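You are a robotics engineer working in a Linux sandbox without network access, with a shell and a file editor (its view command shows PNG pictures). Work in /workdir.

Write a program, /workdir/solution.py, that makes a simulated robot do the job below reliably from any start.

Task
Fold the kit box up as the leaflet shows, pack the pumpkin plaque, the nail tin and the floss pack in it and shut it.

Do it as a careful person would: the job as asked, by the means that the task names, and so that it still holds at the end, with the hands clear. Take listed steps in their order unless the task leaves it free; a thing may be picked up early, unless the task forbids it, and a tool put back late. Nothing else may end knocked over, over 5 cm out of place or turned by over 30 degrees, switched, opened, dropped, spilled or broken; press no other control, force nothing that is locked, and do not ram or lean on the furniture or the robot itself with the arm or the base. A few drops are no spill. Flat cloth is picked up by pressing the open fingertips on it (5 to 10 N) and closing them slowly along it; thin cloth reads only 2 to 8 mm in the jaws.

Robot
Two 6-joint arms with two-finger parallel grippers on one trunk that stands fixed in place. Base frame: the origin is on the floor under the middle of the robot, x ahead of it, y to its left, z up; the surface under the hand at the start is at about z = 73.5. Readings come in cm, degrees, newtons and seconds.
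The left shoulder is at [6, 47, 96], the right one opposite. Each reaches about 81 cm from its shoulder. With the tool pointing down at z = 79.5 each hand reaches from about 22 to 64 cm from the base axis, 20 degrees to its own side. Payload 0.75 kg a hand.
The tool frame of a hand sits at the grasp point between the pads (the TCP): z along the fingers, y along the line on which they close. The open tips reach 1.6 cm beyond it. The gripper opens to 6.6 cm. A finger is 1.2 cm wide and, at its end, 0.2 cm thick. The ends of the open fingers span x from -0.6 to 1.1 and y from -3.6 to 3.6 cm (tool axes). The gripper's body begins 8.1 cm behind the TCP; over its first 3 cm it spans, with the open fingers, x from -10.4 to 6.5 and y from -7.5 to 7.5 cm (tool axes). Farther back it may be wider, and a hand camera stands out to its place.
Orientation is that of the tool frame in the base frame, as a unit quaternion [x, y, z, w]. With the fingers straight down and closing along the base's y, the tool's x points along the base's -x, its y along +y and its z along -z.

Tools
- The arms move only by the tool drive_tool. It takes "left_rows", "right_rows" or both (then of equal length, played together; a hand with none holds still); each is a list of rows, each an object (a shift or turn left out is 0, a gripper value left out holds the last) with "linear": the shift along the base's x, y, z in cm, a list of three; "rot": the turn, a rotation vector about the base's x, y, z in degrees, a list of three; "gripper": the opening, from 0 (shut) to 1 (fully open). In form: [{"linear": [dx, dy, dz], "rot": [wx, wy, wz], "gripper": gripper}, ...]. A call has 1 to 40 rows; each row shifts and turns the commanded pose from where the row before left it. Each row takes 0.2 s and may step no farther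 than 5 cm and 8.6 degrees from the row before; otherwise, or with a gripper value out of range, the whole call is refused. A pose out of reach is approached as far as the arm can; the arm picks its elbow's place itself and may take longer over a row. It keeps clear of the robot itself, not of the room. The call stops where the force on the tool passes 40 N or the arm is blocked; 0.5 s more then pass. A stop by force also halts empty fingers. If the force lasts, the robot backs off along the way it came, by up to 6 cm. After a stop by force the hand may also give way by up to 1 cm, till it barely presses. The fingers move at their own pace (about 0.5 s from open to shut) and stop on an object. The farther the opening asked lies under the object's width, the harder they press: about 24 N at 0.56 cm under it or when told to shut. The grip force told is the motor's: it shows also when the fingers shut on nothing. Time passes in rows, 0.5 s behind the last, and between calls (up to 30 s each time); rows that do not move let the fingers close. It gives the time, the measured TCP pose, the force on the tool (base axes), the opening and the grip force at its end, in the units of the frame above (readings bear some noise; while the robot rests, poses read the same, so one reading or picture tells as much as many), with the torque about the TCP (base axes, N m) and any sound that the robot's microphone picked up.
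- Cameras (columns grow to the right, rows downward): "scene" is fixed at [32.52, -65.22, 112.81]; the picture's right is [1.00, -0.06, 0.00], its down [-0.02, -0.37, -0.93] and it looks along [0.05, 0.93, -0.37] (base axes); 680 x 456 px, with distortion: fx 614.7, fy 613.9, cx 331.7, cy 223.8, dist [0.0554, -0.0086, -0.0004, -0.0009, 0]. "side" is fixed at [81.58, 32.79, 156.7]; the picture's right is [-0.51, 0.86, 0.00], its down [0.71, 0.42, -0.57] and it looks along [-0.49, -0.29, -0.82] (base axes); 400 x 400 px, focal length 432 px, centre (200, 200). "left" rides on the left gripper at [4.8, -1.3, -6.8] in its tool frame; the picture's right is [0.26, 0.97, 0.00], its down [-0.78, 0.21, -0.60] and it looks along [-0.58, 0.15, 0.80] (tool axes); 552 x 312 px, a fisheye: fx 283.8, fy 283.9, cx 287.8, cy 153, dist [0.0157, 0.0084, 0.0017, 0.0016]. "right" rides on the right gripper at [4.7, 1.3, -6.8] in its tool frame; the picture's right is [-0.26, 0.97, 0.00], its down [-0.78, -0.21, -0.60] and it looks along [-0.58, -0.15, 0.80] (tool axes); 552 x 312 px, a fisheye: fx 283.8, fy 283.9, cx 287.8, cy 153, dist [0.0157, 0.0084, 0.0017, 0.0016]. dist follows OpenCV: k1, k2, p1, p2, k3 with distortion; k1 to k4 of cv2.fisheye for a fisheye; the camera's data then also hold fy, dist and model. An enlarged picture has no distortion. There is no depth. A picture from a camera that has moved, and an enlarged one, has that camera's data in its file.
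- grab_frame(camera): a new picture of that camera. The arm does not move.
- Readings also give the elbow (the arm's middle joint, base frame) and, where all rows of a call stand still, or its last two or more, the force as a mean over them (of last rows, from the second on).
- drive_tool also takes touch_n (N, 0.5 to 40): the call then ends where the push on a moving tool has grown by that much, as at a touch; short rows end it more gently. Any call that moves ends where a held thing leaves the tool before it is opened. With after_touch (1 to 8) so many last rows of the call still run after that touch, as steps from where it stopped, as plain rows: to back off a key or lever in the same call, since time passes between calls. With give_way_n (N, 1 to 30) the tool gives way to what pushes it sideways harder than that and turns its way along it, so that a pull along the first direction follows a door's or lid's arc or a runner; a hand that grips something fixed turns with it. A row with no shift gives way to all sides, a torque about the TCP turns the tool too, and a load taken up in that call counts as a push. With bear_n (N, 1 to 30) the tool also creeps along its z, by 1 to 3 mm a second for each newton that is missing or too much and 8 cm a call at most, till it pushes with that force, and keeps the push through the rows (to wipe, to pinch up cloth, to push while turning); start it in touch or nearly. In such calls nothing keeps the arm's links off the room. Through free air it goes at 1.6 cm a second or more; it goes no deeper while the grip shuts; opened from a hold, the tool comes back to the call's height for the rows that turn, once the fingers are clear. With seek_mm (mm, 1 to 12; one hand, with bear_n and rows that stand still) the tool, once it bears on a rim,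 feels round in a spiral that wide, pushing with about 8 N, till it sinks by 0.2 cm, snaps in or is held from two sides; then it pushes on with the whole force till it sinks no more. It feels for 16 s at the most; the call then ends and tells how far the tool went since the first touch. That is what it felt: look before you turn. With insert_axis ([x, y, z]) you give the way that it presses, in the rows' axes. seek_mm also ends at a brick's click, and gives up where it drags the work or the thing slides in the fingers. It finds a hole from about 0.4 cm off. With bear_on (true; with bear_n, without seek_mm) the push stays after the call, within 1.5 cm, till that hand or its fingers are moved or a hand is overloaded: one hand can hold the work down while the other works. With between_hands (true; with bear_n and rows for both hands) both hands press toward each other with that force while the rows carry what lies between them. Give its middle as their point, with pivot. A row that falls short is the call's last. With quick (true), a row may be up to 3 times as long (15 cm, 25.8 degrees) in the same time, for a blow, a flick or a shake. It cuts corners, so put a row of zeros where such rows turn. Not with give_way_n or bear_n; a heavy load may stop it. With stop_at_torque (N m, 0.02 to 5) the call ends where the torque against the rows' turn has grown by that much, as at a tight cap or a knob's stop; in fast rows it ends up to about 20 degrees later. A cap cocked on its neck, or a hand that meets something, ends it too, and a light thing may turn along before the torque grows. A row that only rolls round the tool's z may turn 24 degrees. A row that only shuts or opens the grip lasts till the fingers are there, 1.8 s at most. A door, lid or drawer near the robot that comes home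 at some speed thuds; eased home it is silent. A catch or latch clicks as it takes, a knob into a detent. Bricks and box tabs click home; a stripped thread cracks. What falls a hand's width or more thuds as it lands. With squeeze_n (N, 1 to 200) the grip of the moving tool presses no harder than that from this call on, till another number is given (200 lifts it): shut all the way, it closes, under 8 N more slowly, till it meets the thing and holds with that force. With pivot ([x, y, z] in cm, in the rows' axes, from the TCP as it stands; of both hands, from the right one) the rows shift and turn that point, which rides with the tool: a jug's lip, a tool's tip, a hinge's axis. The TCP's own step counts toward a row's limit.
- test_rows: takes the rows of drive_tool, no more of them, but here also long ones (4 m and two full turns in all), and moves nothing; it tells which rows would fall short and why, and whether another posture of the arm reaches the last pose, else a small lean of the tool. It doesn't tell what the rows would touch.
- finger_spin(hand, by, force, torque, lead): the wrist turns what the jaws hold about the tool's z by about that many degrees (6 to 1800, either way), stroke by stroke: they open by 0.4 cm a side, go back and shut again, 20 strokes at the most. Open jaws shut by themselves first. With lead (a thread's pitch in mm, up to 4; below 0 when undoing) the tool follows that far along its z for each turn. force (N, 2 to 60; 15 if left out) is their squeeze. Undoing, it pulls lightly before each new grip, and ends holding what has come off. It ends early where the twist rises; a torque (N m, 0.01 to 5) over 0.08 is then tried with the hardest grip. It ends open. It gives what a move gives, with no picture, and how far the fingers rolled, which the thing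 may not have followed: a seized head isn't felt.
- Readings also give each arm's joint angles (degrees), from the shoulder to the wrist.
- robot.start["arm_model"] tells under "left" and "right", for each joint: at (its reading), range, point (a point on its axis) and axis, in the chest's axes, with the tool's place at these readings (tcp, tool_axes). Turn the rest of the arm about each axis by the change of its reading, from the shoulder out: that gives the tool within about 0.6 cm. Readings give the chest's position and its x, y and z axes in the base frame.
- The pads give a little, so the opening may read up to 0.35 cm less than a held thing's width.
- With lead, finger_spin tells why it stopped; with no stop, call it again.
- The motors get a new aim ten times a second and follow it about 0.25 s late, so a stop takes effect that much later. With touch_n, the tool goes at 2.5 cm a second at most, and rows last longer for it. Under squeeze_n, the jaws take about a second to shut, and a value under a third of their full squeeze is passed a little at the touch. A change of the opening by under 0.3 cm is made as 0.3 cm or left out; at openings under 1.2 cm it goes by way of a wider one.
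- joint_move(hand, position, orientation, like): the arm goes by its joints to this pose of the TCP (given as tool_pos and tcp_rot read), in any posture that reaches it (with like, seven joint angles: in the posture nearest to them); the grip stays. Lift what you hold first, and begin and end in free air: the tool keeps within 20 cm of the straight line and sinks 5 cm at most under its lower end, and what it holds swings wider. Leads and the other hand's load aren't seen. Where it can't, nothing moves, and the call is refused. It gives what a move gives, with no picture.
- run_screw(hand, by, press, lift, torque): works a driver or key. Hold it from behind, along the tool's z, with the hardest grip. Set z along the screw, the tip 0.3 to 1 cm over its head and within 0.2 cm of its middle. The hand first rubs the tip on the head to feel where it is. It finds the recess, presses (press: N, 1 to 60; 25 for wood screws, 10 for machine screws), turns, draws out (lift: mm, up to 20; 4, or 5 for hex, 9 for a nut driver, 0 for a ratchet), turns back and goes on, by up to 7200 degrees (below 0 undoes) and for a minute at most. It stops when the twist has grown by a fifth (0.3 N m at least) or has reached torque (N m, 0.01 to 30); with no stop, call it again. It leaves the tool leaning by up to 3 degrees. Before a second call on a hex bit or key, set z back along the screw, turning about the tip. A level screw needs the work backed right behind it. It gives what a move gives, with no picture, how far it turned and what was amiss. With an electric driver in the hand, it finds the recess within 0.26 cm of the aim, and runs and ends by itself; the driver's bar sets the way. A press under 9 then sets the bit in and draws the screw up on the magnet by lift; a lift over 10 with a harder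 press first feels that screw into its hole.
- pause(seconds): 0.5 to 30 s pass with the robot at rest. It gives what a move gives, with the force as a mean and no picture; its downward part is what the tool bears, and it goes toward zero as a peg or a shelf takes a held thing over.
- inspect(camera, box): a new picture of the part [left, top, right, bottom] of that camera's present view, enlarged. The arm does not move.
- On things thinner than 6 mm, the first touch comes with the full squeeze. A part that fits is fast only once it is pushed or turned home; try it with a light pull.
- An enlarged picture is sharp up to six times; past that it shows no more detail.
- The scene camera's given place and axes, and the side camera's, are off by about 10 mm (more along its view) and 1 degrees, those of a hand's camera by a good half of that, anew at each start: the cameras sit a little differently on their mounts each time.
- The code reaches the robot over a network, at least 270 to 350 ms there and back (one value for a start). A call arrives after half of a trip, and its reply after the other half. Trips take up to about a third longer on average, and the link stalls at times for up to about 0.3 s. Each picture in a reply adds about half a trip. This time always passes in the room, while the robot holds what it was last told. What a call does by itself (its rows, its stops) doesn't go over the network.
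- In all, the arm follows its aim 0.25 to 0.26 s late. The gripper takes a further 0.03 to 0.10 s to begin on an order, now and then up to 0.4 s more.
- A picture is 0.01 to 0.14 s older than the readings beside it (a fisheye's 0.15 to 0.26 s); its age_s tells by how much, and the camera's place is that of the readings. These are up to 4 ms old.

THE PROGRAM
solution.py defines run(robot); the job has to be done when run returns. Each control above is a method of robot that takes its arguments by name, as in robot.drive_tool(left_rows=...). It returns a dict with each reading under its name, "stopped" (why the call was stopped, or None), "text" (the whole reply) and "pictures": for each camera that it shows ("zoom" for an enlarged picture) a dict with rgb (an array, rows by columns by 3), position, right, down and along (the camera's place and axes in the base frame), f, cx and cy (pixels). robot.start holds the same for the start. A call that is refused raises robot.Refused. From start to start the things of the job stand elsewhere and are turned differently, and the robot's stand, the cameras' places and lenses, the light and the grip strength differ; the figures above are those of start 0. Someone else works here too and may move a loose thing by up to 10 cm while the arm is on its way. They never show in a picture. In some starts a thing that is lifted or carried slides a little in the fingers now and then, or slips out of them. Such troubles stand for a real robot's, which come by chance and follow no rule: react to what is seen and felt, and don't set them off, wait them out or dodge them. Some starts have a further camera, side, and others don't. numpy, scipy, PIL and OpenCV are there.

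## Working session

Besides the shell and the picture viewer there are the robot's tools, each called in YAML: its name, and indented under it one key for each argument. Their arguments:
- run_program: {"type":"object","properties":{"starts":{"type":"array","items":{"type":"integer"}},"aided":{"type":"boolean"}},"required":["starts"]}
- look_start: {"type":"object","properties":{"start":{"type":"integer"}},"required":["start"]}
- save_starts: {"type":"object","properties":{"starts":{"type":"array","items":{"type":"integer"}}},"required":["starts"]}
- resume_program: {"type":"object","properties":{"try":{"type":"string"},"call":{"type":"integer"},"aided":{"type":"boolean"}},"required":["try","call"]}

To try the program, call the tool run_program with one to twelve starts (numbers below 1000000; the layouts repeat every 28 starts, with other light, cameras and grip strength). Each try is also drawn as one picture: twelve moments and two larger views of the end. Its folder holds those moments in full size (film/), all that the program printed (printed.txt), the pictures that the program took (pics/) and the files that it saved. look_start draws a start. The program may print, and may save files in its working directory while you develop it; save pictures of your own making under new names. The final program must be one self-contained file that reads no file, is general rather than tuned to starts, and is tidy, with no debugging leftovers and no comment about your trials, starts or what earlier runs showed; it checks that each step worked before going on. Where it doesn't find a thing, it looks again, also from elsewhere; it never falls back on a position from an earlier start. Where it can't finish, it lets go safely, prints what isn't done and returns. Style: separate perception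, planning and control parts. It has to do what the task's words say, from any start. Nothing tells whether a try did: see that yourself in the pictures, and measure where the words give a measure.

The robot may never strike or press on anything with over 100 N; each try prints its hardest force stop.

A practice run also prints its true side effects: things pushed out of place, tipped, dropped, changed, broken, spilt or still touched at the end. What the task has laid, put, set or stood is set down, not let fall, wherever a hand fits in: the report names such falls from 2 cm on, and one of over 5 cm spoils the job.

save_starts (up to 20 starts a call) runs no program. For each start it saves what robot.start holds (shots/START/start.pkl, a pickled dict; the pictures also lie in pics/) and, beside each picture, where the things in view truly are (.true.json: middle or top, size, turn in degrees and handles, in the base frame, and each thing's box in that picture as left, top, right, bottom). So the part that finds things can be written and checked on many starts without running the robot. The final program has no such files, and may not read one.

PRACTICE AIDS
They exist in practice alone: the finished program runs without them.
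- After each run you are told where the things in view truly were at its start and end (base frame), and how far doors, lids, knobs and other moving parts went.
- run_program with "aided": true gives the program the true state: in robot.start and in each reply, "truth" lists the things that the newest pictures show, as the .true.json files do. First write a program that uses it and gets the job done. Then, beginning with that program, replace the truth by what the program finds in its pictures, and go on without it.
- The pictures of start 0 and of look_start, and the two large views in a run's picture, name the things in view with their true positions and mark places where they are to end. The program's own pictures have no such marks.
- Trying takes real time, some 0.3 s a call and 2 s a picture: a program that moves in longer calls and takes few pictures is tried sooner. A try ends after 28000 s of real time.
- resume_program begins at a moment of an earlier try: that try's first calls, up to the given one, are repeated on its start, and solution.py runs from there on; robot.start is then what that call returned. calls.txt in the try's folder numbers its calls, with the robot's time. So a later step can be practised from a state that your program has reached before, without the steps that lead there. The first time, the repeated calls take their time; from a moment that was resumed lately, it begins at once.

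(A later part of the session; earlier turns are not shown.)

```bash
cd /workdir; cat src/e_arm.py src/g_ctrl.py src/h_crease.py src/k_job.py
```

```text
# ---------------------------------------------------------------- the arms' geometry
# An arm is 'left' or 'right'. Its hand's pose is that of the frame between the fingers' ends, with the tool's axes.
SIGN = {'left': -1, 'right': 1}
UPPER_ARM, UPPER_BEND, FOREARM, WRIST_TO_TCP = 30.59, 11.23, 30.0, 20.0
ENDS = frame(origin=(0.36, 0, 1.41))
OPEN, FINGER_HALF_WIDTH = 6.6, 0.48
JOINT_RANGE = np.array([[-175, -104, 2, -175, 0, -175], [175, 70, 178, 175, 126, 175]])


def shoulder(side):
    return np.array([6.0, -47.0 * SIGN[side], 96.0])


def links(side, q):
    """Axes of the six joints, a point on each, and the hand's pose."""
    s, top = SIGN[side], shoulder(side)
    swing = turn(Z, s * q[0])
    forearm = swing @ turn(Y, q[1] + q[2])
    rolled = forearm @ turn(Z, s * q[3])
    hand = rolled @ turn(Y, q[4]) @ turn(Z, s * q[5])
    elbow = top + swing @ turn(Y, q[1] + UPPER_BEND)[:, 2] * UPPER_ARM
    wrist = elbow + forearm[:, 2] * FOREARM
    axes = np.array([s * Z, swing[:, 1], swing[:, 1], s * forearm[:, 2], rolled[:, 1], s * hand[:, 2]])
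    return axes, np.array([top, top, elbow, wrist, wrist, wrist]), frame(hand, wrist + hand[:, 2] * WRIST_TO_TCP) @ ENDS


def joint_angles(side, hand):
    """The joints for a pose of the hand; beyond reach, those of the stretched arm."""
    s = SIGN[side]
    wrist = apply(hand @ inv(ENDS), -WRIST_TO_TCP * Z) - shoulder(side)
    span = np.linalg.norm(wrist)
    rise, drop = (np.degrees(np.arccos(np.clip((a * a + span * span - b * b) / (2 * a * span), -1, 1)))
                  for a, b in ((UPPER_ARM, FOREARM), (FOREARM, UPPER_ARM)))
    swing, slant = np.degrees([np.arctan2(wrist[1], wrist[0]), np.arctan2(np.hypot(*wrist[:2]), wrist[2])])
    rest = (turn(Z, swing) @ turn(Y, slant + drop)).T @ hand[:3, :3]
    roll, bend, spin = np.degrees([np.arctan2(rest[1, 2], rest[0, 2]), np.arccos(np.clip(rest[2, 2], -1, 1)),
                                   np.arctan2(rest[2, 1], -rest[2, 0])])
    return np.array([s * swing, slant - rise - UPPER_BEND, rise + drop + UPPER_BEND, s * roll, bend, s * spin])


def weight_levers(q):
    """How far out the elbow's and the shoulder's load hangs, for 1 at about half a metre."""
    forearm = np.sin(np.radians(q[1] + q[2]))
    return np.array([(UPPER_ARM * np.sin(np.radians(q[1] + UPPER_BEND)) + FOREARM * forearm) / 50, forearm])


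# Balls (x, y, z, radius) round the hand that the robot keeps clear of its own beam.
HAND_BALLS = np.array([(x, s * y, z, r) for s in (-1, 1) for x, y, z, r in (
    (-0.2, 3.2, -2.7, 2.5), (-0.2, 3.3, -7.0, 3.8), (-0.3, 4.3, -10.3, 4.3), (-9.4, 1.1, -12.1, 3.2),
    (-6.0, 0.0, -13.0, 3.0), (4.6, 1.1, -9.4, 2.4), (2.9, 0.0, -13.2, 3.4))])
BEAM_EDGE, BEAM_TOP, BEAM_BOTTOM, FOOT_RADIUS = 17.0, 82.5, 77.5, 11.0


def leeway(side, q):
    """How far the arm is from its joints' ends, its singular poses and the robot's body; about in cm."""
    centres = apply(links(side, q)[2], HAND_BALLS[:, :3])
    beam = np.hypot(np.maximum(centres[:, 0] - BEAM_EDGE, 0), np.maximum(centres[:, 2] - BEAM_TOP, 0))
    beam += np.minimum(centres[:, 0] - BEAM_EDGE, 0) * (centres[:, 2] < BEAM_TOP)
    foot = np.linalg.norm((centres - shoulder(side))[:, :2], axis=1) - FOOT_RADIUS
    joints = np.minimum(q - (-170, -100, 26, -160, 9, -170), (170, 68, 172, 160, 122, 170) - q) / 4
    return min(joints.min(), (np.minimum(beam, foot) - HAND_BALLS[:, 3]).min() - 0.6)


def downward(yaw=0.0, lean=0.0, toward=0.0):
    """The hand's axes: fingers down and closing along y turned by yaw, then leant with the wrist toward that heading."""
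    return turn(turn(Z, toward)[:, 1], lean) @ turn(Z, yaw) @ np.diag([-1.0, 1, -1])


def finger_hull(sign, opening):
    depth = np.linspace(0, 8.5, 7)[:, None]
    edges = [((-0.5, 0, 0), (-0.36, 0.06, -1)), ((0.5, 0, 0), (0.25, 0.06, -1)),
             ((-0.5, 0.2, 0), (-0.36, 0.5, -1)), ((0.5, 0.2, 0), (0.25, 0.5, -1))]
    return (np.vstack([start + depth * way for start, way in edges]) + Y * opening / 2) * (1, sign, 1)


def finger_outline():
    """Points on the open fingers' outline near their ends, as the hand's camera sees it, and its direction there."""
    depth, across = np.linspace(0.3, 2.5, 8)[:, None], np.linspace(-0.3, 0.3, 4)[:, None]
    far, near = np.array([-0.35, 0.095, -1]), np.array([0.197, 0.45, -1])
    points = np.vstack([depth * far - 0.485 * X, across * X, depth * near + (0.485, 0.2, 0)]) + 3.26 * Y
    ways = np.vstack([0 * depth - far, 0 * across + X, 0 * depth + near])
    return np.vstack([points, points * (1, -1, 1)]), np.vstack([ways, ways * (-1, 1, -1)])


# ---------------------------------------------------------------- perception: calibrating an arm and its camera
class Calibration:
    """Errors of the joints' readings (6), the camera's mount (6), the arm's height (1) and its sag (2).

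    The anchor ties the arm's frame to that of the other arm.
    """
    SPREAD = np.array([0.01, 1, 1, 2.5, 2, 2] + [0.7] * 3 + [0.6] * 3 + [0.2, 0.4, 0.4])

    def __init__(self, side, lens, errors=np.zeros(15), anchor=np.eye(4)):
        self.side, self.nominal_lens, self.errors, self.anchor = side, lens, errors, anchor
        self.lens, self.stand = lens @ twist(errors[6:12]), anchor @ frame(origin=errors[12] * Z)

    def anchored(self, shift):
        return Calibration(self.side, self.nominal_lens, self.errors, shift @ self.anchor)

    def offsets(self, q):
        return self.errors[:6] + np.r_[0, self.errors[13:] * weight_levers(q), 0, 0, 0]

    def hand(self, q):
        """The hand's true pose at these readings."""
        return self.stand @ links(self.side, q + self.offsets(q))[2]

    def readings(self, hand):
        q = joint_angles(self.side, inv(self.stand) @ hand)
        return q - self.offsets(q)

    def joints_of(self, view):
        return joint_angles(self.side, view.pose @ inv(self.nominal_lens))

    def camera(self, view):
        return self.hand(self.joints_of(view)) @ self.lens

    def finger_pixels(self, view):
        points, ways = finger_outline()
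        pixels, ahead = (view.pixels(apply(inv(self.lens), p)) for p in (points, points + 0.01 * ways))
        return pixels, unit(ahead - pixels) @ [[0, -1], [1, 0]]

    def finger_edges(self, view, reach):
        """Where the picture goes from dark finger to bright ground near each point of the outline."""
        pixels, across = self.finger_pixels(view)
        steps = np.arange(-reach, reach + 0.1, 0.25)
        slope = gaussian_filter1d(view.sample(pixels[:, None] + across[:, None] * steps[:, None]).mean(-1), 3, order=1)
        return pixels + across * steps[slope.argmax(1)][:, None]

    def refined(self, sightings, box, fingers=None):
        """The calibration and the box's pose that explain the sightings (joints, camera in the box frame, covariance).

        fingers is a view of the open fingers against a bright ground. Also gives each sighting's misfit.
        """
        roots = [np.linalg.cholesky(inv(covariance + np.diag([0.06] * 3 + [0.12] * 3) ** 2)).T for *_, covariance in sightings]

        def unpack(x):
            return Calibration(self.side, self.nominal_lens, x[:15], self.anchor), box @ frame(turn(Z, x[17]), (*x[15:17], 0))

        def misses(x, edges):
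            trial, pose = unpack(x)
            parts = [root @ untwist(inv(pose @ camera) @ trial.hand(q) @ trial.lens)
                     for (q, camera, _), root in zip(sightings, roots)]
            if edges is not None:
                pixels, across = trial.finger_pixels(fingers)
                parts.append(np.sum((pixels - edges) * across, 1) / 0.7)
            return np.concatenate(parts + [x / np.r_[self.SPREAD, 5, 5, 10]])

        x = np.r_[self.errors, 0, 0, 0]
        for reach in (None, None, None) if fingers is None else (None, 14, 14, 10, 6, 4, 3):
            edges = reach and unpack(x)[0].finger_edges(fingers, reach)
            miss = misses(x, edges)
            jacobian = np.stack([misses(x + 1e-4 * e, edges) - miss for e in np.eye(18)], 1) * 1e4
            step = 0 * x
            for robust in (np.inf, 8, 4, 3, 2):
                weight = 1 / (1 + ((miss + jacobian @ step) / robust) ** 2)
                weight[-18:] = 1
                step = -np.linalg.solve(jacobian.T @ (jacobian * weight[:, None]), jacobian.T @ (weight * miss))
            x = x + step
        return *unpack(x), np.linalg.norm(misses(x, None)[:-18].reshape(-1, 6), axis=1)


# ---------------------------------------------------------------- control
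class Trouble(Exception):
    """A step did not go as planned; the caller may look again and retry."""


# A way point: the hand's pose, the opening asked (cm), and the force (N) that the hand's point 'at' shall exert.
Step = namedtuple('Step', 'pose opening push at', defaults=(None, np.zeros(3), np.zeros(3)))


class Link:
    """The robot, with its newest readings."""

    def __init__(self, robot):
        self.robot, self.readings = robot, robot.start

    def call(self, tool, **arguments):
        try:
            self.readings = getattr(self.robot, tool)(**arguments)
        except self.robot.Refused as refusal:
            raise Trouble(f'{tool} was refused: {refusal}') from None
        return self.readings

    def picture(self, camera):
        return View(self.robot.grab_frame(camera=camera)['pictures'][camera])


class Arm:
    """Drives one hand to true poses, making up for calibration, sag, friction and the joints' softness."""
    STIFFNESS = np.array([0.75, 5, 4, 1, 2, 0.5])
    FRICTION = np.array([0.02, 0.75, 0.38, 0.1, 0.2, 0.1])

    def __init__(self, link, side):
        self.link, self.side = link, side
        self.calibration = Calibration(side, inv(self.told_pose()) @ View(link.robot.start['pictures'][side]).pose)
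        self.squeeze = 200
        self.restart(self.told_pose())
        self.resync()

    def reading(self, name):
        return np.array(self.link.readings[f'{self.side}_{name}'], float)

    def told_pose(self):
        return frame(Rotation.from_quat(self.reading('tcp_rot')).as_matrix(), self.reading('tool_pos')) @ ENDS

    def pose(self):
        return self.calibration.hand(joint_angles(self.side, self.told_pose()))

    def aim(self):
        return self.calibration.hand(self.q)

    def opening(self):
        return float(self.reading('grip_width'))

    def force(self):
        """The force that the world exerts on the hand."""
        return self.reading('mean force' if f'{self.side}_mean force' in self.link.readings else 'ft_force')

    def torque_about(self, point):
        """The world's torque on the hand (N m) about a point given in the hand's frame."""
        lever = self.told_pose()[:3, :3] @ (-ENDS[:3, 3] - point) / 100
        return self.reading('ft_torque') + np.cross(lever, self.reading('ft_force'))

    def restart(self, sent):
        """Go on from where the hand is, with this as the pose that the motors were last given."""
        self.sent, self.q = sent, joint_angles(self.side, self.told_pose())
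        self.drag, self.strain, self.push, self.excess = np.zeros(6), np.zeros(6), np.zeros(3), np.zeros(3)

    def command(self, q):
        sag = np.r_[0, np.array([1.22, 0.42]) * weight_levers(q), 0, 0.08, 0]
        friction = self.FRICTION * self.drag * np.interp(np.linalg.norm(self.push), (0, 10), (1, 0.45))
        return links(self.side, q - sag + friction + self.strain)[2]

    def resync(self):
        """In free air: give the motors an absolute pose, so that their aim is known exactly."""
        self.restart(self.sent)
        tcp = self.command(self.q) @ inv(ENDS)
        self.link.call('joint_move', hand=self.side, position=tcp[:3, 3].tolist(),
                       orientation=Rotation.from_matrix(tcp[:3, :3]).as_quat().tolist(),
                       like=self.reading('joint angles').tolist())
        self.sent = tcp @ ENDS

    def trim(self):
        """In free air: take what is left of the tracking error into the next rows."""
        self.sent = self.command(joint_angles(self.side, self.told_pose()))

    def row(self, step):
        q = self.calibration.readings(step.pose)
        axes, points, hand = links(self.side, q)
        strain = np.sum(axes * np.cross(apply(hand, step.at) - points, step.push), 1) / 100 / self.STIFFNESS
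        self.drag = np.clip(self.drag + (q - self.q + 0.3 * (strain - self.strain)) / 0.06, -1, 1)
        self.q, self.strain, self.push = q, strain, np.asarray(step.push, float)
        before, self.sent = self.sent @ inv(ENDS), self.command(q)
        after = self.sent @ inv(ENDS)
        row = {'linear': (after - before)[:3, 3].tolist(), 'rot': rotvec(after[:3, :3] @ before[:3, :3].T).tolist()}
        return row if step.opening is None else {**row, 'gripper': float(np.clip(step.opening / OPEN, 0, 1))}

    def move(self, *steps, speed=2.5, spin=6.0, rest=0, squeeze=None, carrying=False):
        """Go straight through the way points (speed in cm and spin in degrees a row), then rest for so many rows."""
        way, start, push = [], self.aim(), self.push
        for step in steps:
            swing = rotvec(step.pose[:3, :3] @ start[:3, :3].T)
            first, last = apply(start, step.at), apply(step.pose, step.at)
            count = int(np.ceil(max(np.linalg.norm(last - first) / speed, np.linalg.norm(swing) / spin,
                                    np.linalg.norm(step.push - push) / 8, 0.5) - 0.01))
            for part in np.arange(1, count + 1) / count:
                axes = turn(swing, part) @ start[:3, :3]
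                pose = frame(axes, first + part * (last - first) - axes @ step.at)
                way.append(step._replace(pose=pose, push=push + part * (step.push - push)))
            start, push = step.pose, step.push
        way += way[-1:] * rest
        while way:
            way = way[self.send(way[:40], squeeze, carrying):]

    def send(self, way, squeeze, carrying):
        """Drive one row per way point; gives the number that were done."""
        options = {} if squeeze in (None, self.squeeze) else {'squeeze_n': squeeze}
        self.squeeze = squeeze or self.squeeze
        reply = self.link.call('drive_tool', **{self.side + '_rows': [self.row(step) for step in way]}, **options)
        stop, short = reply['stopped'], [reply[key] for key in reply if 'out of reach' in key]
        if not stop and not short:
            return len(way)
        self.restart(self.told_pose())
        let_go = stop and re.search(r'row (\d+).*held thing', stop)
        if let_go and not carrying:
            return max(int(let_go[1]) - 1, 1)
        if not stop:
            self.trim()
        raise Trouble(f'the {self.side} hand fell short: {stop or short[0]}')

    def bear(self, *steps, **options):
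        """Move while pressing on something; what the force then reads beyond the push is eased in later steps."""
        self.move(*[step._replace(push=step.push + self.excess) for step in steps], **options)
        self.excess = np.clip(self.excess + 0.6 * Z * (self.force() + steps[-1].push), -7, 7)

    def travel(self, pose, opening=None, floor=TABLE + 14):
        """Rise to the floor's height, swing over by the joints, and go straight down to the pose."""
        start = self.aim()
        over = [frame(origin=max(floor - p[2, 3], 0) * Z) @ p for p in (start, pose)]
        first, last = (self.calibration.readings(p) for p in over)
        way = [self.calibration.hand(first + part * (last - first)) for part in np.linspace(0, 1, 9)[1:-1]]
        way = [frame(origin=max(floor - p[2, 3], 0) * Z) @ p for p in way]
        self.move(Step(over[0]), *[Step(p, opening) for p in way + [over[1], pose]], speed=3.2, spin=6.5, rest=1, squeeze=200)

    def can_reach(self, pose, margin=2.0):
        q = self.calibration.readings(pose)
        return bool(np.all(q > JOINT_RANGE[0] + margin) and np.all(q < JOINT_RANGE[1] - margin) and q[2] > 24)

    def leeway(self, poses):
        """The least leeway on the way through these poses; a joint that would pass its end leaves none."""
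        qs = np.array([self.calibration.readings(pose) for pose in poses])
        return -5.0 if np.any(np.abs(np.diff(qs, axis=0)) > 180) else min(leeway(self.side, q) for q in qs)

    def viewpoint(self, target, axes, distance, toward=(0, -0.1, 1)):
        """The hand's pose from which its camera sees the target in that direction, so far away."""
        return frame(axes, target - axes @ apply(self.calibration.lens, distance * unit(np.array(toward, float))))

    def look(self, margin=5):
        """A picture with the fingers masked, and the camera's true pose."""
        view = self.link.picture(self.side)
        for sign in (-1, 1):
            view.hide(apply(inv(self.calibration.lens), finger_hull(sign, self.opening())), margin)
        return view, self.calibration.camera(view)


# ---------------------------------------------------------------- planning: strokes that fold a panel up from the table
FLOOR = 0.2
FACE_LEAN = 5.0


def set_after(angle):
    """The angle that a crease springs back to."""
    return max(0.62 * (angle - 14), 0)


class Crease:
    """Poses of a hand that works across a hinge whose parent panel lies flat.

    The inner finger stands on the parent, inset from the hinge, and holds the blank down; the outer one
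    moves the panel. The hand leans inward about the inner finger's end. flip tells which finger is the inner one.
    """

    def __init__(self, box, hinge, flip):
        panel = PANELS[hinge]
        self.frame = box @ frame(np.column_stack([-panel.outward, np.cross(Z, -panel.outward), Z]), panel.hinge)
        self.flip, self.depth = flip, panel.depth

    def step(self, inset, lean, opening, asked=None, press=0, height=FLOOR, skew=0):
        axes = turn(Y, lean) @ turn(Z, skew) @ turn(X, skew) @ downward(-90 * self.flip)
        at = np.array([-FINGER_HALF_WIDTH * np.sign(skew), opening / 2, 0]) * self.flip
        return Step(self.frame @ frame(axes, (inset, 0, height) - axes @ at), asked, -press * Z, at)

    def inset_for(self, angle):
        """The widest inset at which the open fingers take the panel between them."""
        out, up = self.depth * np.cos(np.radians(angle)), self.depth * np.sin(np.radians(angle))
        return min(6.15 - out - 0.1 * (angle > 5), self.depth + 0.7)

    def closing_way(self, inset, first, last, max_lean):
        """Angles, leans and openings by which the outer finger takes the panel from first as near to last as it can."""
        way, inner = [], np.array([inset, FLOOR])
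        for angle in np.linspace(first, last, int((last - first) / 5) + 2):
            c, s = np.cos(np.radians(angle)), np.sin(np.radians(angle))
            along, outward = np.array([-c, s]), np.array([-s, -c])
            tip, edge = (r * along + HALF_CARD * outward - inner for r in (2.8, self.depth))
            lean = np.clip(min(angle - 72, np.degrees(np.arctan2(tip[1], -tip[0]))), 0, max_lean)
            closing, finger = turn(Z, -lean)[:2, :2].T
            opening = -edge @ closing - edge @ finger * np.tan(np.radians(FACE_LEAN))
            if angle - lean > 90 - FACE_LEAN:
                opening = (inner @ outward - HALF_CARD) / (closing @ outward)
                if (inner - opening * closing) @ along < 2.0 or edge @ closing > -0.2:
                    break
            way.append((angle, lean, opening))
        return way


# ---------------------------------------------------------------- the job
class Job:
    def __init__(self, robot):
        self.link = Link(robot)
        self.left, self.right = Arm(self.link, 'left'), Arm(self.link, 'right')
        self.box, self.angles = None, {}

    def park(self, arm):
        arm.travel(frame(downward(), (33, 32 * -SIGN[arm.side], TABLE + 26)), OPEN)

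    def find_box(self):
        views = []
        for y, lean in ((14, 22), (26, 28), (2, 15)):
            self.left.travel(frame(downward(0, lean, 0), (31, y, TABLE + 26)), OPEN)
            views.append(self.left.look(25))
            self.box, share = find_blank(views)
            if share > 0.55:
                return
        raise Trouble('the blank was not found')

    def calibrate(self, arm, target, attitudes):
        """Find the errors of an arm and its camera from pictures of the flat blank; gives the blank's pose as it sees it."""
        box, sightings, views = self.box, [], []
        for index, attitude in enumerate(attitudes):
            pose = arm.viewpoint(apply(box, target), downward(*attitude), 30 if index == 0 else 24, (0, -0.15, 1))
            while not arm.can_reach(pose):
                pose[:3, 3] += unit(shoulder(arm.side) + 20 * X - pose[:3, 3])
            arm.travel(pose, OPEN, floor=TABLE + 10)
            view, camera = arm.look(25)
            camera = inv(box) @ camera
            fit = fit_rims(view, camera, self.angles, {'box': [1e-3] * 6, 'camera': [1.5] * 3 + [4] * 3}, 40 if index < 3 else 20)
            views.append(view)
            if fit.share > 0.75 and fit.count > 80:
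                sightings.append((arm.calibration.joints_of(view), camera @ twist(fit.camera), fit.covariance[6:12, 6:12]))
                arm.calibration, box, _ = arm.calibration.refined(sightings, box)
        if len(sightings) < 4:
            raise Trouble(f'the {arm.side} camera saw too little of the blank')
        views[0].rgb = np.percentile([view.rgb for view in views], 85, axis=0).astype(np.float32)
        arm.calibration, box, misfit = arm.calibration.refined(sightings, box, views[0])
        note('calibrated', arm.side, arm.calibration.errors.round(1), misfit.round(1), place_of(box))
        return box

    def set_up(self):
        self.park(self.right)
        self.find_box()
        self.box = self.calibrate(self.left, (0, 2, 0), [
            (0, 20, 0), (60, 20, 80), (0, 35, 90), (0, 15, -90), (-90, 30, 0), (-90, 30, 180), (-170, 20, 170)])
        self.park(self.left)
        seen = self.calibrate(self.right, (0, -8, 0), [
            (0, 25, -90), (50, 5, -120), (90, 25, -120), (140, 15, 180), (90, 10, 0), (-30, 35, -120)])
        self.right.calibration = self.right.calibration.anchored(self.box @ inv(seen))
        self.park(self.right)

    def observe(self, arm, ranges=None, shift=1.0):
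        """Update the box's pose from a picture, and the angles of the hinges named, each within its range."""
        view, camera = arm.look()
        ranges = ranges or {}
        slack = {'box': [shift, shift, 1e-3, 1e-3, 1e-3, 4 * shift], 'camera': [0.08] * 3 + [0.15] * 3}
        for hinge, (low, high) in ranges.items():
            self.angles[hinge] = search_angle(view, inv(self.box) @ camera, self.angles, hinge, low, high)
            slack[hinge] = 8
        fit = fit_rims(view, inv(self.box) @ camera, self.angles, slack, 20)
        self.box, self.angles = self.box @ twist(fit.box), fit.angles
        note('seen', place_of(self.box), {k: round(self.angles[k], 1) for k in ranges}, round(fit.share, 2), fit.count)
        return fit
```

```bash
cd /workdir; cat old/use_a.py old/use_b.py old/use_c.py old/use_d.py
```

```text
def ang(h):
    n={'inner':'inner wall','flap':'lid flap','left wing':'left lid wing','right wing':'right lid wing','front':'front wall','top':'wall top','back':'back wall'}.get(h,h)
    t=DEV['truth'].get('kit box '+n,{}); return round(t.get('now',-99)) if t.get('n',0)>=DEV['n'] else '?'
def brief(a,c,h,skew=0):
    at=c.step(0,0,a.opening(),skew=skew).at; p=apply(inv(c.frame)@a.pose(),at)
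    return f"| {ang(h)}{'+'+str(ang('top')) if h=='inner' else ''} u{p[0]:.1f} w{a.opening():.1f} g{a.reading('grip_force'):.0f} N{a.force()[2]:.0f}"
def land(a, c, inset, lean, N, skew=0):
    d=.8*(inset>2.2); a.move(Step(c.step(inset-d, lean, OPEN, height=6.5, skew=skew).pose, OPEN), Step(c.step(inset-d, lean, OPEN, height=1.2, skew=skew).pose), Step(c.step(inset, lean, OPEN, height=1.2, skew=skew).pose, OPEN), rest=1, squeeze=200); a.trim(); a.excess *= 0
    a.bear(c.step(inset, lean, OPEN, skew=skew), c.step(inset, lean, OPEN, press=N*.5, skew=skew), speed=.6)
def unwind(a, c, inset, lean, skew=0):
    w = a.opening(); a.excess *= 0
    ws = np.r_[w, w, np.linspace(w, OPEN, 8)[1:], OPEN]; leans = lean*np.r_[1, .9, np.linspace(.9, 0, 9)[1:]]
    a.move(*[c.step(inset, l, x, asked, 12, skew=skew) for l, x, asked in zip(leans, ws, [None]*3+list(ws[2:]))],
           c.step(inset, 0, OPEN, OPEN, 0, skew=skew), c.step(inset, 0, OPEN, height=7, skew=skew))
def roll(a,c,h,inset,tops,N,skew,log):
    for d in tops:
        w = a.opening(); a.bear(c.step(inset, d, w, w-.7, N, skew=skew), spin=2.5); log+=[brief(a,c,h,skew)]
    note(*log, a.excess); unwind(a, c, inset, d, skew)
def scoop(a, c, h, N=25, F=12, skew=0):
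    inset = c.inset_for(0); S = lambda lean, w, asked=None, n=N: c.step(inset, lean, w, asked, n, skew=skew)
    load = lambda: a.torque_about(S(0, a.opening()).at) @ c.frame[:3,1]
    log=[h,'scoop']
    lean = -1.2; land(a, c, inset, lean, N, skew=skew)
    while lean > -7:
        lean -= .6; a.bear(S(lean, OPEN, n=.7*N), rest=1)
        if load() > .4: break
    for k in range(4):
        lean += .8 if k==0 else .3; a.bear(S(lean, OPEN))
        if load() < .2: break
    a.bear(S(lean, 6.3, 5.2), rest=5, squeeze=4)
    for k in range(6):
        lean -= .4; a.bear(S(lean, 6.3))
        if load() > .5: break
    a.bear(S(lean+2.5, 6.3),spin=1); a.bear(S(lean+2.5, 6.3), rest=3, squeeze=F)
    roll(a,c,h,inset,(5,14,24,35,46),N,skew,log)
def hoist(a,c,h,angle,N=22):
    inset=c.inset_for(angle); land(a,c,inset,0,N); log=[h,'hoist',inset]
    a.bear(c.step(inset,0,OPEN,None,N)); a.bear(c.step(inset,0,6.0,5.2,N),rest=4,squeeze=12)
    roll(a,c,h,inset,(14,30,46),N,0,log)
def close(a,c,h,angle,target,max_lean=38,N=20):
    inset=c.inset_for(angle); way=c.closing_way(inset,angle,target,max_lean); land(a,c,inset,0,N); log=[h,'close',inset]
    for part in np.array_split(np.array(way),3):
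        a.bear(*[c.step(inset,lean,w-.15,w-.5,N) for _,lean,w in part],rest=1); log+=[brief(a,c,h),f'({part[-1,0]:.0f},{part[-1,1]:.0f},{part[-1,2]:.1f})']
    note(*log); a.excess *= 0; back=[w for w in way[::-2] if w[0]>=min(110,way[-1][0])]
    a.move(*[c.step(inset,lean,w,w,14) for _,lean,w in back]); unwind(a,c,inset,back[-1][1]); return way[-1][0]
def fold(job,h,flip,target,want):
    a=job.left; c=Crease(job.box,h,flip); a.travel(c.step(2,15,OPEN,height=11).pose,OPEN,floor=TABLE+10); job.observe(a)
    for k in range(6):
        c=Crease(job.box,h,flip); angle=job.angles.get(h,0)
        if angle>want: break
        a.move(Step(c.step(c.inset_for(angle),0,OPEN,height=7).pose))
        if angle<3: scoop(a,c,h)
        elif angle<30: hoist(a,c,h,angle)
        else: close(a,c,h,angle,target)
        true_angles(job)
        a.move(Step(c.step(2,15,OPEN,height=11).pose),rest=1); job.observe(a,{h:(0,120)}); true_angles(job)
def slide(job, goal):
    a=job.left; R=downward(-90); d=np.r_[unit(np.array(goal)-job.box[:2,3]),0]; G=lambda B,z,N=0,f=0:Step(B@frame(R,(0,0,z+.15)),OPEN,N*(f*d-Z))
    a.travel(G(job.box,1.5).pose,OPEN); a.trim(); a.move(G(job.box,0),G(job.box,0,12),speed=.7,rest=1)
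    job.box=lying(*goal,place_of(job.box)[2]); a.move(G(job.box,0,14,.3),speed=1,rest=1); st(a,'slid'); a.move(G(job.box,0),G(job.box,3))
def peek(job, target=(0,0,0), ranges=None, att=(0,20,0), d=24):
    a=job.left; a.travel(a.viewpoint(apply(job.box,target),downward(*att),d),OPEN,floor=TABLE+10); return job.observe(a,ranges)
class Corner:
    def __init__(self, box, ear, flip):
        s, t = np.sign(PANELS[ear].hinge[:2])
        self.box, self.flip = box, flip
        self.origin, self.axes = np.array([s*7.65, t*7.35]), np.diag([-s, -t])
    def step(self, anchor, point, press=0, height=FLOOR, lean=5, bias=0, tilt=0):
        a, p = (self.origin + self.axes @ v for v in (anchor, point))
        d = a - p; w = min(np.linalg.norm(d)/np.cos(np.radians(lean)), OPEN); heading = np.degrees(np.arctan2(d[1], d[0]))
        way = np.r_[unit(d), 0]; hand = np.linalg.det(self.axes)
        axes = turn(way, tilt*hand) @ downward(heading - 90*self.flip, lean, heading); at = np.array([0, w/2*self.flip, 0])
        height = height + FINGER_HALF_WIDTH*np.sin(np.radians(abs(tilt)))
        return Step(self.box @ frame(axes, (*a, height) - axes @ at), w + bias, -press*Z, at)
def polar(theta, r): return r*np.array([np.sin(np.radians(theta)), -np.cos(np.radians(theta))])
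def sweep(job, h, N=22, parts=4, end_u=2.7):
    a = job.left; side = h.split()[0]+' side'; t0 = job.angles.get(h, 0); n = polar(t0+90, 1); thales = t0 < 33
    start = polar(t0, 3.0 if thales else 5.2) - n*(max(5*np.cos(np.radians(job.angles[side]))*n[0], 0) + .5); anchor = start + OPEN*n
    way = [(start, 2, 0)]
    if thales:
        for t in np.arange(t0-4, 175, 5.):
            m = polar(t+90, 1); w = anchor@m + .1
            if w < .55: break
            way.append((anchor - w*m, 3, 0))
    else:
        for t in np.arange(t0-4, 175, 6.):
            p = polar(t, np.interp(t-t0, (0, 30, 100), (5.2, 4.4, 4.0)))
            if t > 110 and (np.linalg.norm(p-anchor) > OPEN or p[0] < end_u): break
            way.append((p, np.interp(t-t0, (0, 30), (3, 9)), 0))
    best = None
    for flip in (1, -1):
        c = Corner(job.box, h, flip); room = a.leeway([c.step(anchor, p, lean=l, tilt=x).pose for p, l, x in way])
        if best is None or room > best[0]: best = (room, c)
    c = best[1]; S = lambda i, **k: c.step(anchor, way[i][0], lean=way[i][1], tilt=way[i][2], **k)
    high = c.step(anchor-1.2*n, start-1.2*n, height=6.5, lean=2, tilt=way[0][2])
    a.travel(high.pose, OPEN, floor=TABLE+7); a.trim(); a.move(S(0, height=1.2), rest=1); a.trim(); a.excess *= 0
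    a.bear(S(0), S(0, press=N*.5), speed=.6); a.bear(S(0, press=N)); log = [h, c.flip, best[0], ang(h), ang(side)]
    for part in np.array_split(np.arange(1, len(way)), parts):
        a.bear(*[S(i, press=N) for i in part], rest=1); log += ['|', way[part[-1]][0].round(1), ang(h), ang(side), f'w{a.opening():.1f}/{S(part[-1]).opening:.1f} g{a.reading("grip_force"):.0f}']
    note(*log); a.excess *= 0
    back = list(range(len(way)-1, 1, -2))+[1]
    a.move(*[S(i, press=14) for i in back], S(1)); a.move(S(1, height=7))
def tuck(job, h, N=22):
    a = job.left; side = h.split()[0]+' side'; t0 = job.angles[h]; n = polar(t0+90, 1)
    start = polar(t0, 4.2) - .8*n; anchor = np.array([6.3, min(3.2, start[1]+np.sqrt(6.5**2-(6.3-start[0])**2))])
    way = [(start, 2)] + [(polar(t, np.interp(t, (t0, 170), (4.2, 3.7))), np.interp(t, (t0, 110, 160), (3, 8, 22))) for t in np.linspace(t0-4, 172, 19)]
    room, flip = max((a.leeway([Corner(job.box, h, f).step(anchor, p, lean=l).pose for p, l in way]), f) for f in (1, -1)); c = Corner(job.box, h, flip)
    S = lambda i, **k: c.step(anchor, way[i][0], lean=way[i][1], **k)
    a.travel(S(0, height=7).pose, OPEN, floor=TABLE+7); a.trim(); a.move(S(0, height=1.2), rest=1); a.trim(); a.excess *= 0
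    a.bear(S(0), S(0, press=N*.5), speed=.6); a.bear(S(0, press=N)); log = [h, c.flip, room, ang(h), ang(side)]
    for part in np.array_split(np.arange(1, len(way)), 4):
        a.bear(*[S(i, press=N) for i in part], rest=1); log += ['|', ang(h), ang(side), f'w{a.opening():.1f}/{S(part[-1]).opening:.1f}']
    note(*log); a.excess *= 0
    a.move(*[S(i, press=10) for i in list(range(len(way)-1, 1, -2))+[1]], S(1)); a.move(S(1, height=7))
def face_pose(box, angles, h, r, lean, flip, along=0):
    """Hand with its ends on panel h, r from the hinge; lean is the fingers' angle to the panel."""
    P = PANELS[h]; F = box @ panel_frames(angles)[h]
    local = frame(np.column_stack([-P.outward, np.cross(Z, -P.outward), Z]), P.hinge)
    return F @ local @ frame(turn(Y, -90 + lean) @ downward(-90*flip), (-r, along, 0))
def haul(job, goal, h='left side'):
    a = job.left; goal = lying(*goal)
    G = lambda B, f, r=3.6: face_pose(B, job.angles, f[0], r, 3, f[1])
    room, f = max((a.leeway([G(job.box, f), G(goal, f)]), f) for f in [(h, s) for s in (1, -1) for h in ('left side', 'right side')])
    a.travel(G(job.box, f, 7), 3.4, floor=TABLE+10); a.trim(); a.move(Step(G(job.box, f)), rest=1); a.move(Step(G(job.box, f), 0), rest=4, squeeze=15)
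    w = a.opening(); a.move(Step(G(goal, f)), rest=1, speed=1.5, spin=4); job.box = goal
    a.move(Step(G(goal, f), 3.0), rest=1); a.move(Step(G(goal, f, 8))); note('hauled', room, w)
def nudge(job, h, N=14):
    a = job.left; angle = job.angles[h]
    best = max((a.leeway([Crease(job.box, h, f).step(3.5, 0, 6).pose]), f) for f in (1, -1)); c = Crease(job.box, h, best[1]); inset = c.inset_for(angle)-.3
    a.travel(c.step(inset, 0, OPEN, height=7).pose, OPEN, floor=TABLE+7); land(a, c, inset, 2, N)
    a.bear(c.step(inset, 2, OPEN, None, N), *[c.step(inset, 2, w, w, N) for w in np.linspace(OPEN, inset+.1, 5)], rest=1); note('nudge', best)
    a.move(*[c.step(inset, 2, w, w, N) for w in np.linspace(inset+.1, OPEN, 4)], c.step(inset, 2, OPEN), c.step(inset, 2, OPEN, height=7))
def crease_for(job, h, top=46):
    a = job.left
    room, f = max((a.leeway([Crease(job.box, h, f).step(1, l, 6).pose for l in (0, top/2, top)]), f) for f in (1, -1)); c = Crease(job.box, h, f)
    if h == 'inner': c.depth = 4.98
    c.room = room; return c
def pin(job, point, lean=30, N=25):
    a = job.left; p = np.r_[point, FLOOR+.1]
    G = lambda yaw, z=0: job.box @ frame(downward(yaw, lean, 90), p + z*Z)
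    room, yaw = max((a.leeway([G(y)]), y) for y in (0, 180))
    a.travel(G(yaw, 1.5), 0.2, floor=TABLE+9); a.trim(); a.excess *= 0
    a.bear(Step(G(yaw)), Step(G(yaw), None, -N*.6*Z), speed=.6); a.bear(Step(G(yaw), None, -N*Z)); note('pin', room, a.force())
def unpin(job):
    a = job.left; p = a.aim(); a.move(Step(p), Step(frame(origin=2*Z)@p), Step(frame(origin=9*Z+job.box[:3,1]*3)@p))
def heading2(d): return np.array([-np.cos(np.radians(d)), np.sin(np.radians(d))])
def roll_step(c, front, top, inner, r, lean, w, fx=0, fz=0):
    way = front+top+inner; I = 5.31*heading2(front) + .68*heading2(front+top); E = I + 4.98*heading2(way)
    flank = max(way, 114+lean); tip = E - (4.98-r)*heading2(flank) + np.interp(way, (150, 230), (.35, .15))*heading2(flank-90)
    snug = (tip[0]+.15)/np.cos(np.radians(lean))
    if way > 160: w = snug + w
    s = c.step(tip[0], lean, w, w, height=tip[1]); return s._replace(push=c.frame[:3,:3]@(fx,0,fz))
def between(keys, n):
    keys = np.array(keys, float); return [a+(b-a)*t for a,b in zip(keys,keys[1:]) for t in np.arange(1,n+1)/n]
def front_log(a, c):
    s = c.step(0,0,a.opening()); p = apply(inv(c.frame)@a.pose(), s.at); e = apply(inv(c.frame)@a.aim(), s.at); F = (c.frame[:3,:3].T@a.force()).round()
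    return f"|{ang('front')},{ang('top')},{ang('inner')} s{ang('left side')},{ang('right side')} e{ang('left front ear')},{ang('right front ear')} p{p[::2].round(1)} d{(p-e)[::2].round(1)} F{F[::2]} w{a.opening():.1f} g{a.reading('grip_force'):.0f}"
def tipstep(c, along, x, z, lean, fx=0, fz=0):
    return Step(c.frame@frame(turn(Y,lean)@downward(-90*c.flip),(x,-along,z)), 0, c.frame[:3,:3]@(fx,0,-fz))
def tiplog(a,c): return f"{(inv(c.frame)@a.pose())[[0,2],3].round(1)} F{(c.frame[:3,:3].T@a.force()).round()[::2]}"
def lock_front(job, xr=3, xl=-3.5):
    a, b = job.right, job.left; i0 = job.angles['inner']
    def on(front, top, inner, r, lean, fx=0, fz=0):
        way = front+top+inner; E = 5.31*heading2(front) + .68*heading2(front+top) + 4.98*heading2(way)
        flank = max(way, 114+lean); return (*(E - (4.98-r)*heading2(flank) + .35*heading2(flank-90)), lean, fx, fz)
    U = [on(0,0,i0,3.4,-30), on(8,4,i0+9,3.4,-30), on(25,8,48,3.3,-30,2), on(45,9,52,3.3,-30,3), on(68,9,52,3.3,-30,3), on(45,3,i0,3.3,-32), on(15,0,i0,3.3,-40)]
    W = [on(15,0,i0,1,-50), on(35,0,i0,1,-50), on(55,2,i0+2,1,-50,2), on(75,3,i0+4,1,-50,2), on(91,4,i0+6,1,-50,3,1), (1.6,6.5,-50,3,4), (2.0,5.8,-50,3,8), (2.0,5.5,-50,3,18)]
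    room, f = max((a.leeway([tipstep(Crease(job.box,'front',f), xr, *w).pose for w in U+W]), f) for f in (1,-1)); c = Crease(job.box,'front',f)
    V = [(4.6,8,38,0,0),(4.4,4.6,38,0,3),(4.05,3.6,38,-2,4),(3.1,2.55,38,-4,4),(1.85,1.85,38,-6,3),(1.0,1.5,38,-8,3)]
    room2, f2 = max((b.leeway([tipstep(Crease(job.box,'front',f), xl, *w).pose for w in V]), f) for f in (1,-1)); d = Crease(job.box,'front',f2); note('room', room, f, room2, f2)
    R = lambda w: tipstep(c, xr, *w); L = lambda w: tipstep(d, xl, *w); log = lambda: note(front_log(a,c).split(' p')[0], 'R', tiplog(a,c), 'L', tiplog(b,c))
    first = R(U[0]); first = first._replace(pose=frame(origin=-job.box[:3,1]*1.2)@first.pose)
    a.travel(frame(origin=4*Z)@first.pose, 0); a.move(first, rest=1); a.trim()
    for part in (U[:5], U[5:]+W[:1], W[1:4], W[4:5], W[5:6], W[6:7], W[7:]): a.move(*map(R,part), speed=.8, rest=1); log()
    p = b.aim(); b.move(Step(p), Step(frame(origin=2*Z)@p), L((8.5,8,38)), L(V[0]), rest=1); b.trim(); log(); save(job,'held')
    for w in V[1:]: b.move(L(w), speed=.6, rest=1); log()
    for N in (24,30): a.move(R((2.2,5.1,-50,5,N)), rest=2); log()
    b.move(L((1.0,1.2,38,-12,9)), rest=2); log()
    b.move(L((1.2,1.5,38)), *[L(w[:3]) for w in V[-2::-1]], L((8,10,38))); log()
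    a.move(R((2.1,5.5,-50)), R((1.5,7.5,-50)), R((-3,11,-45))); log()
```

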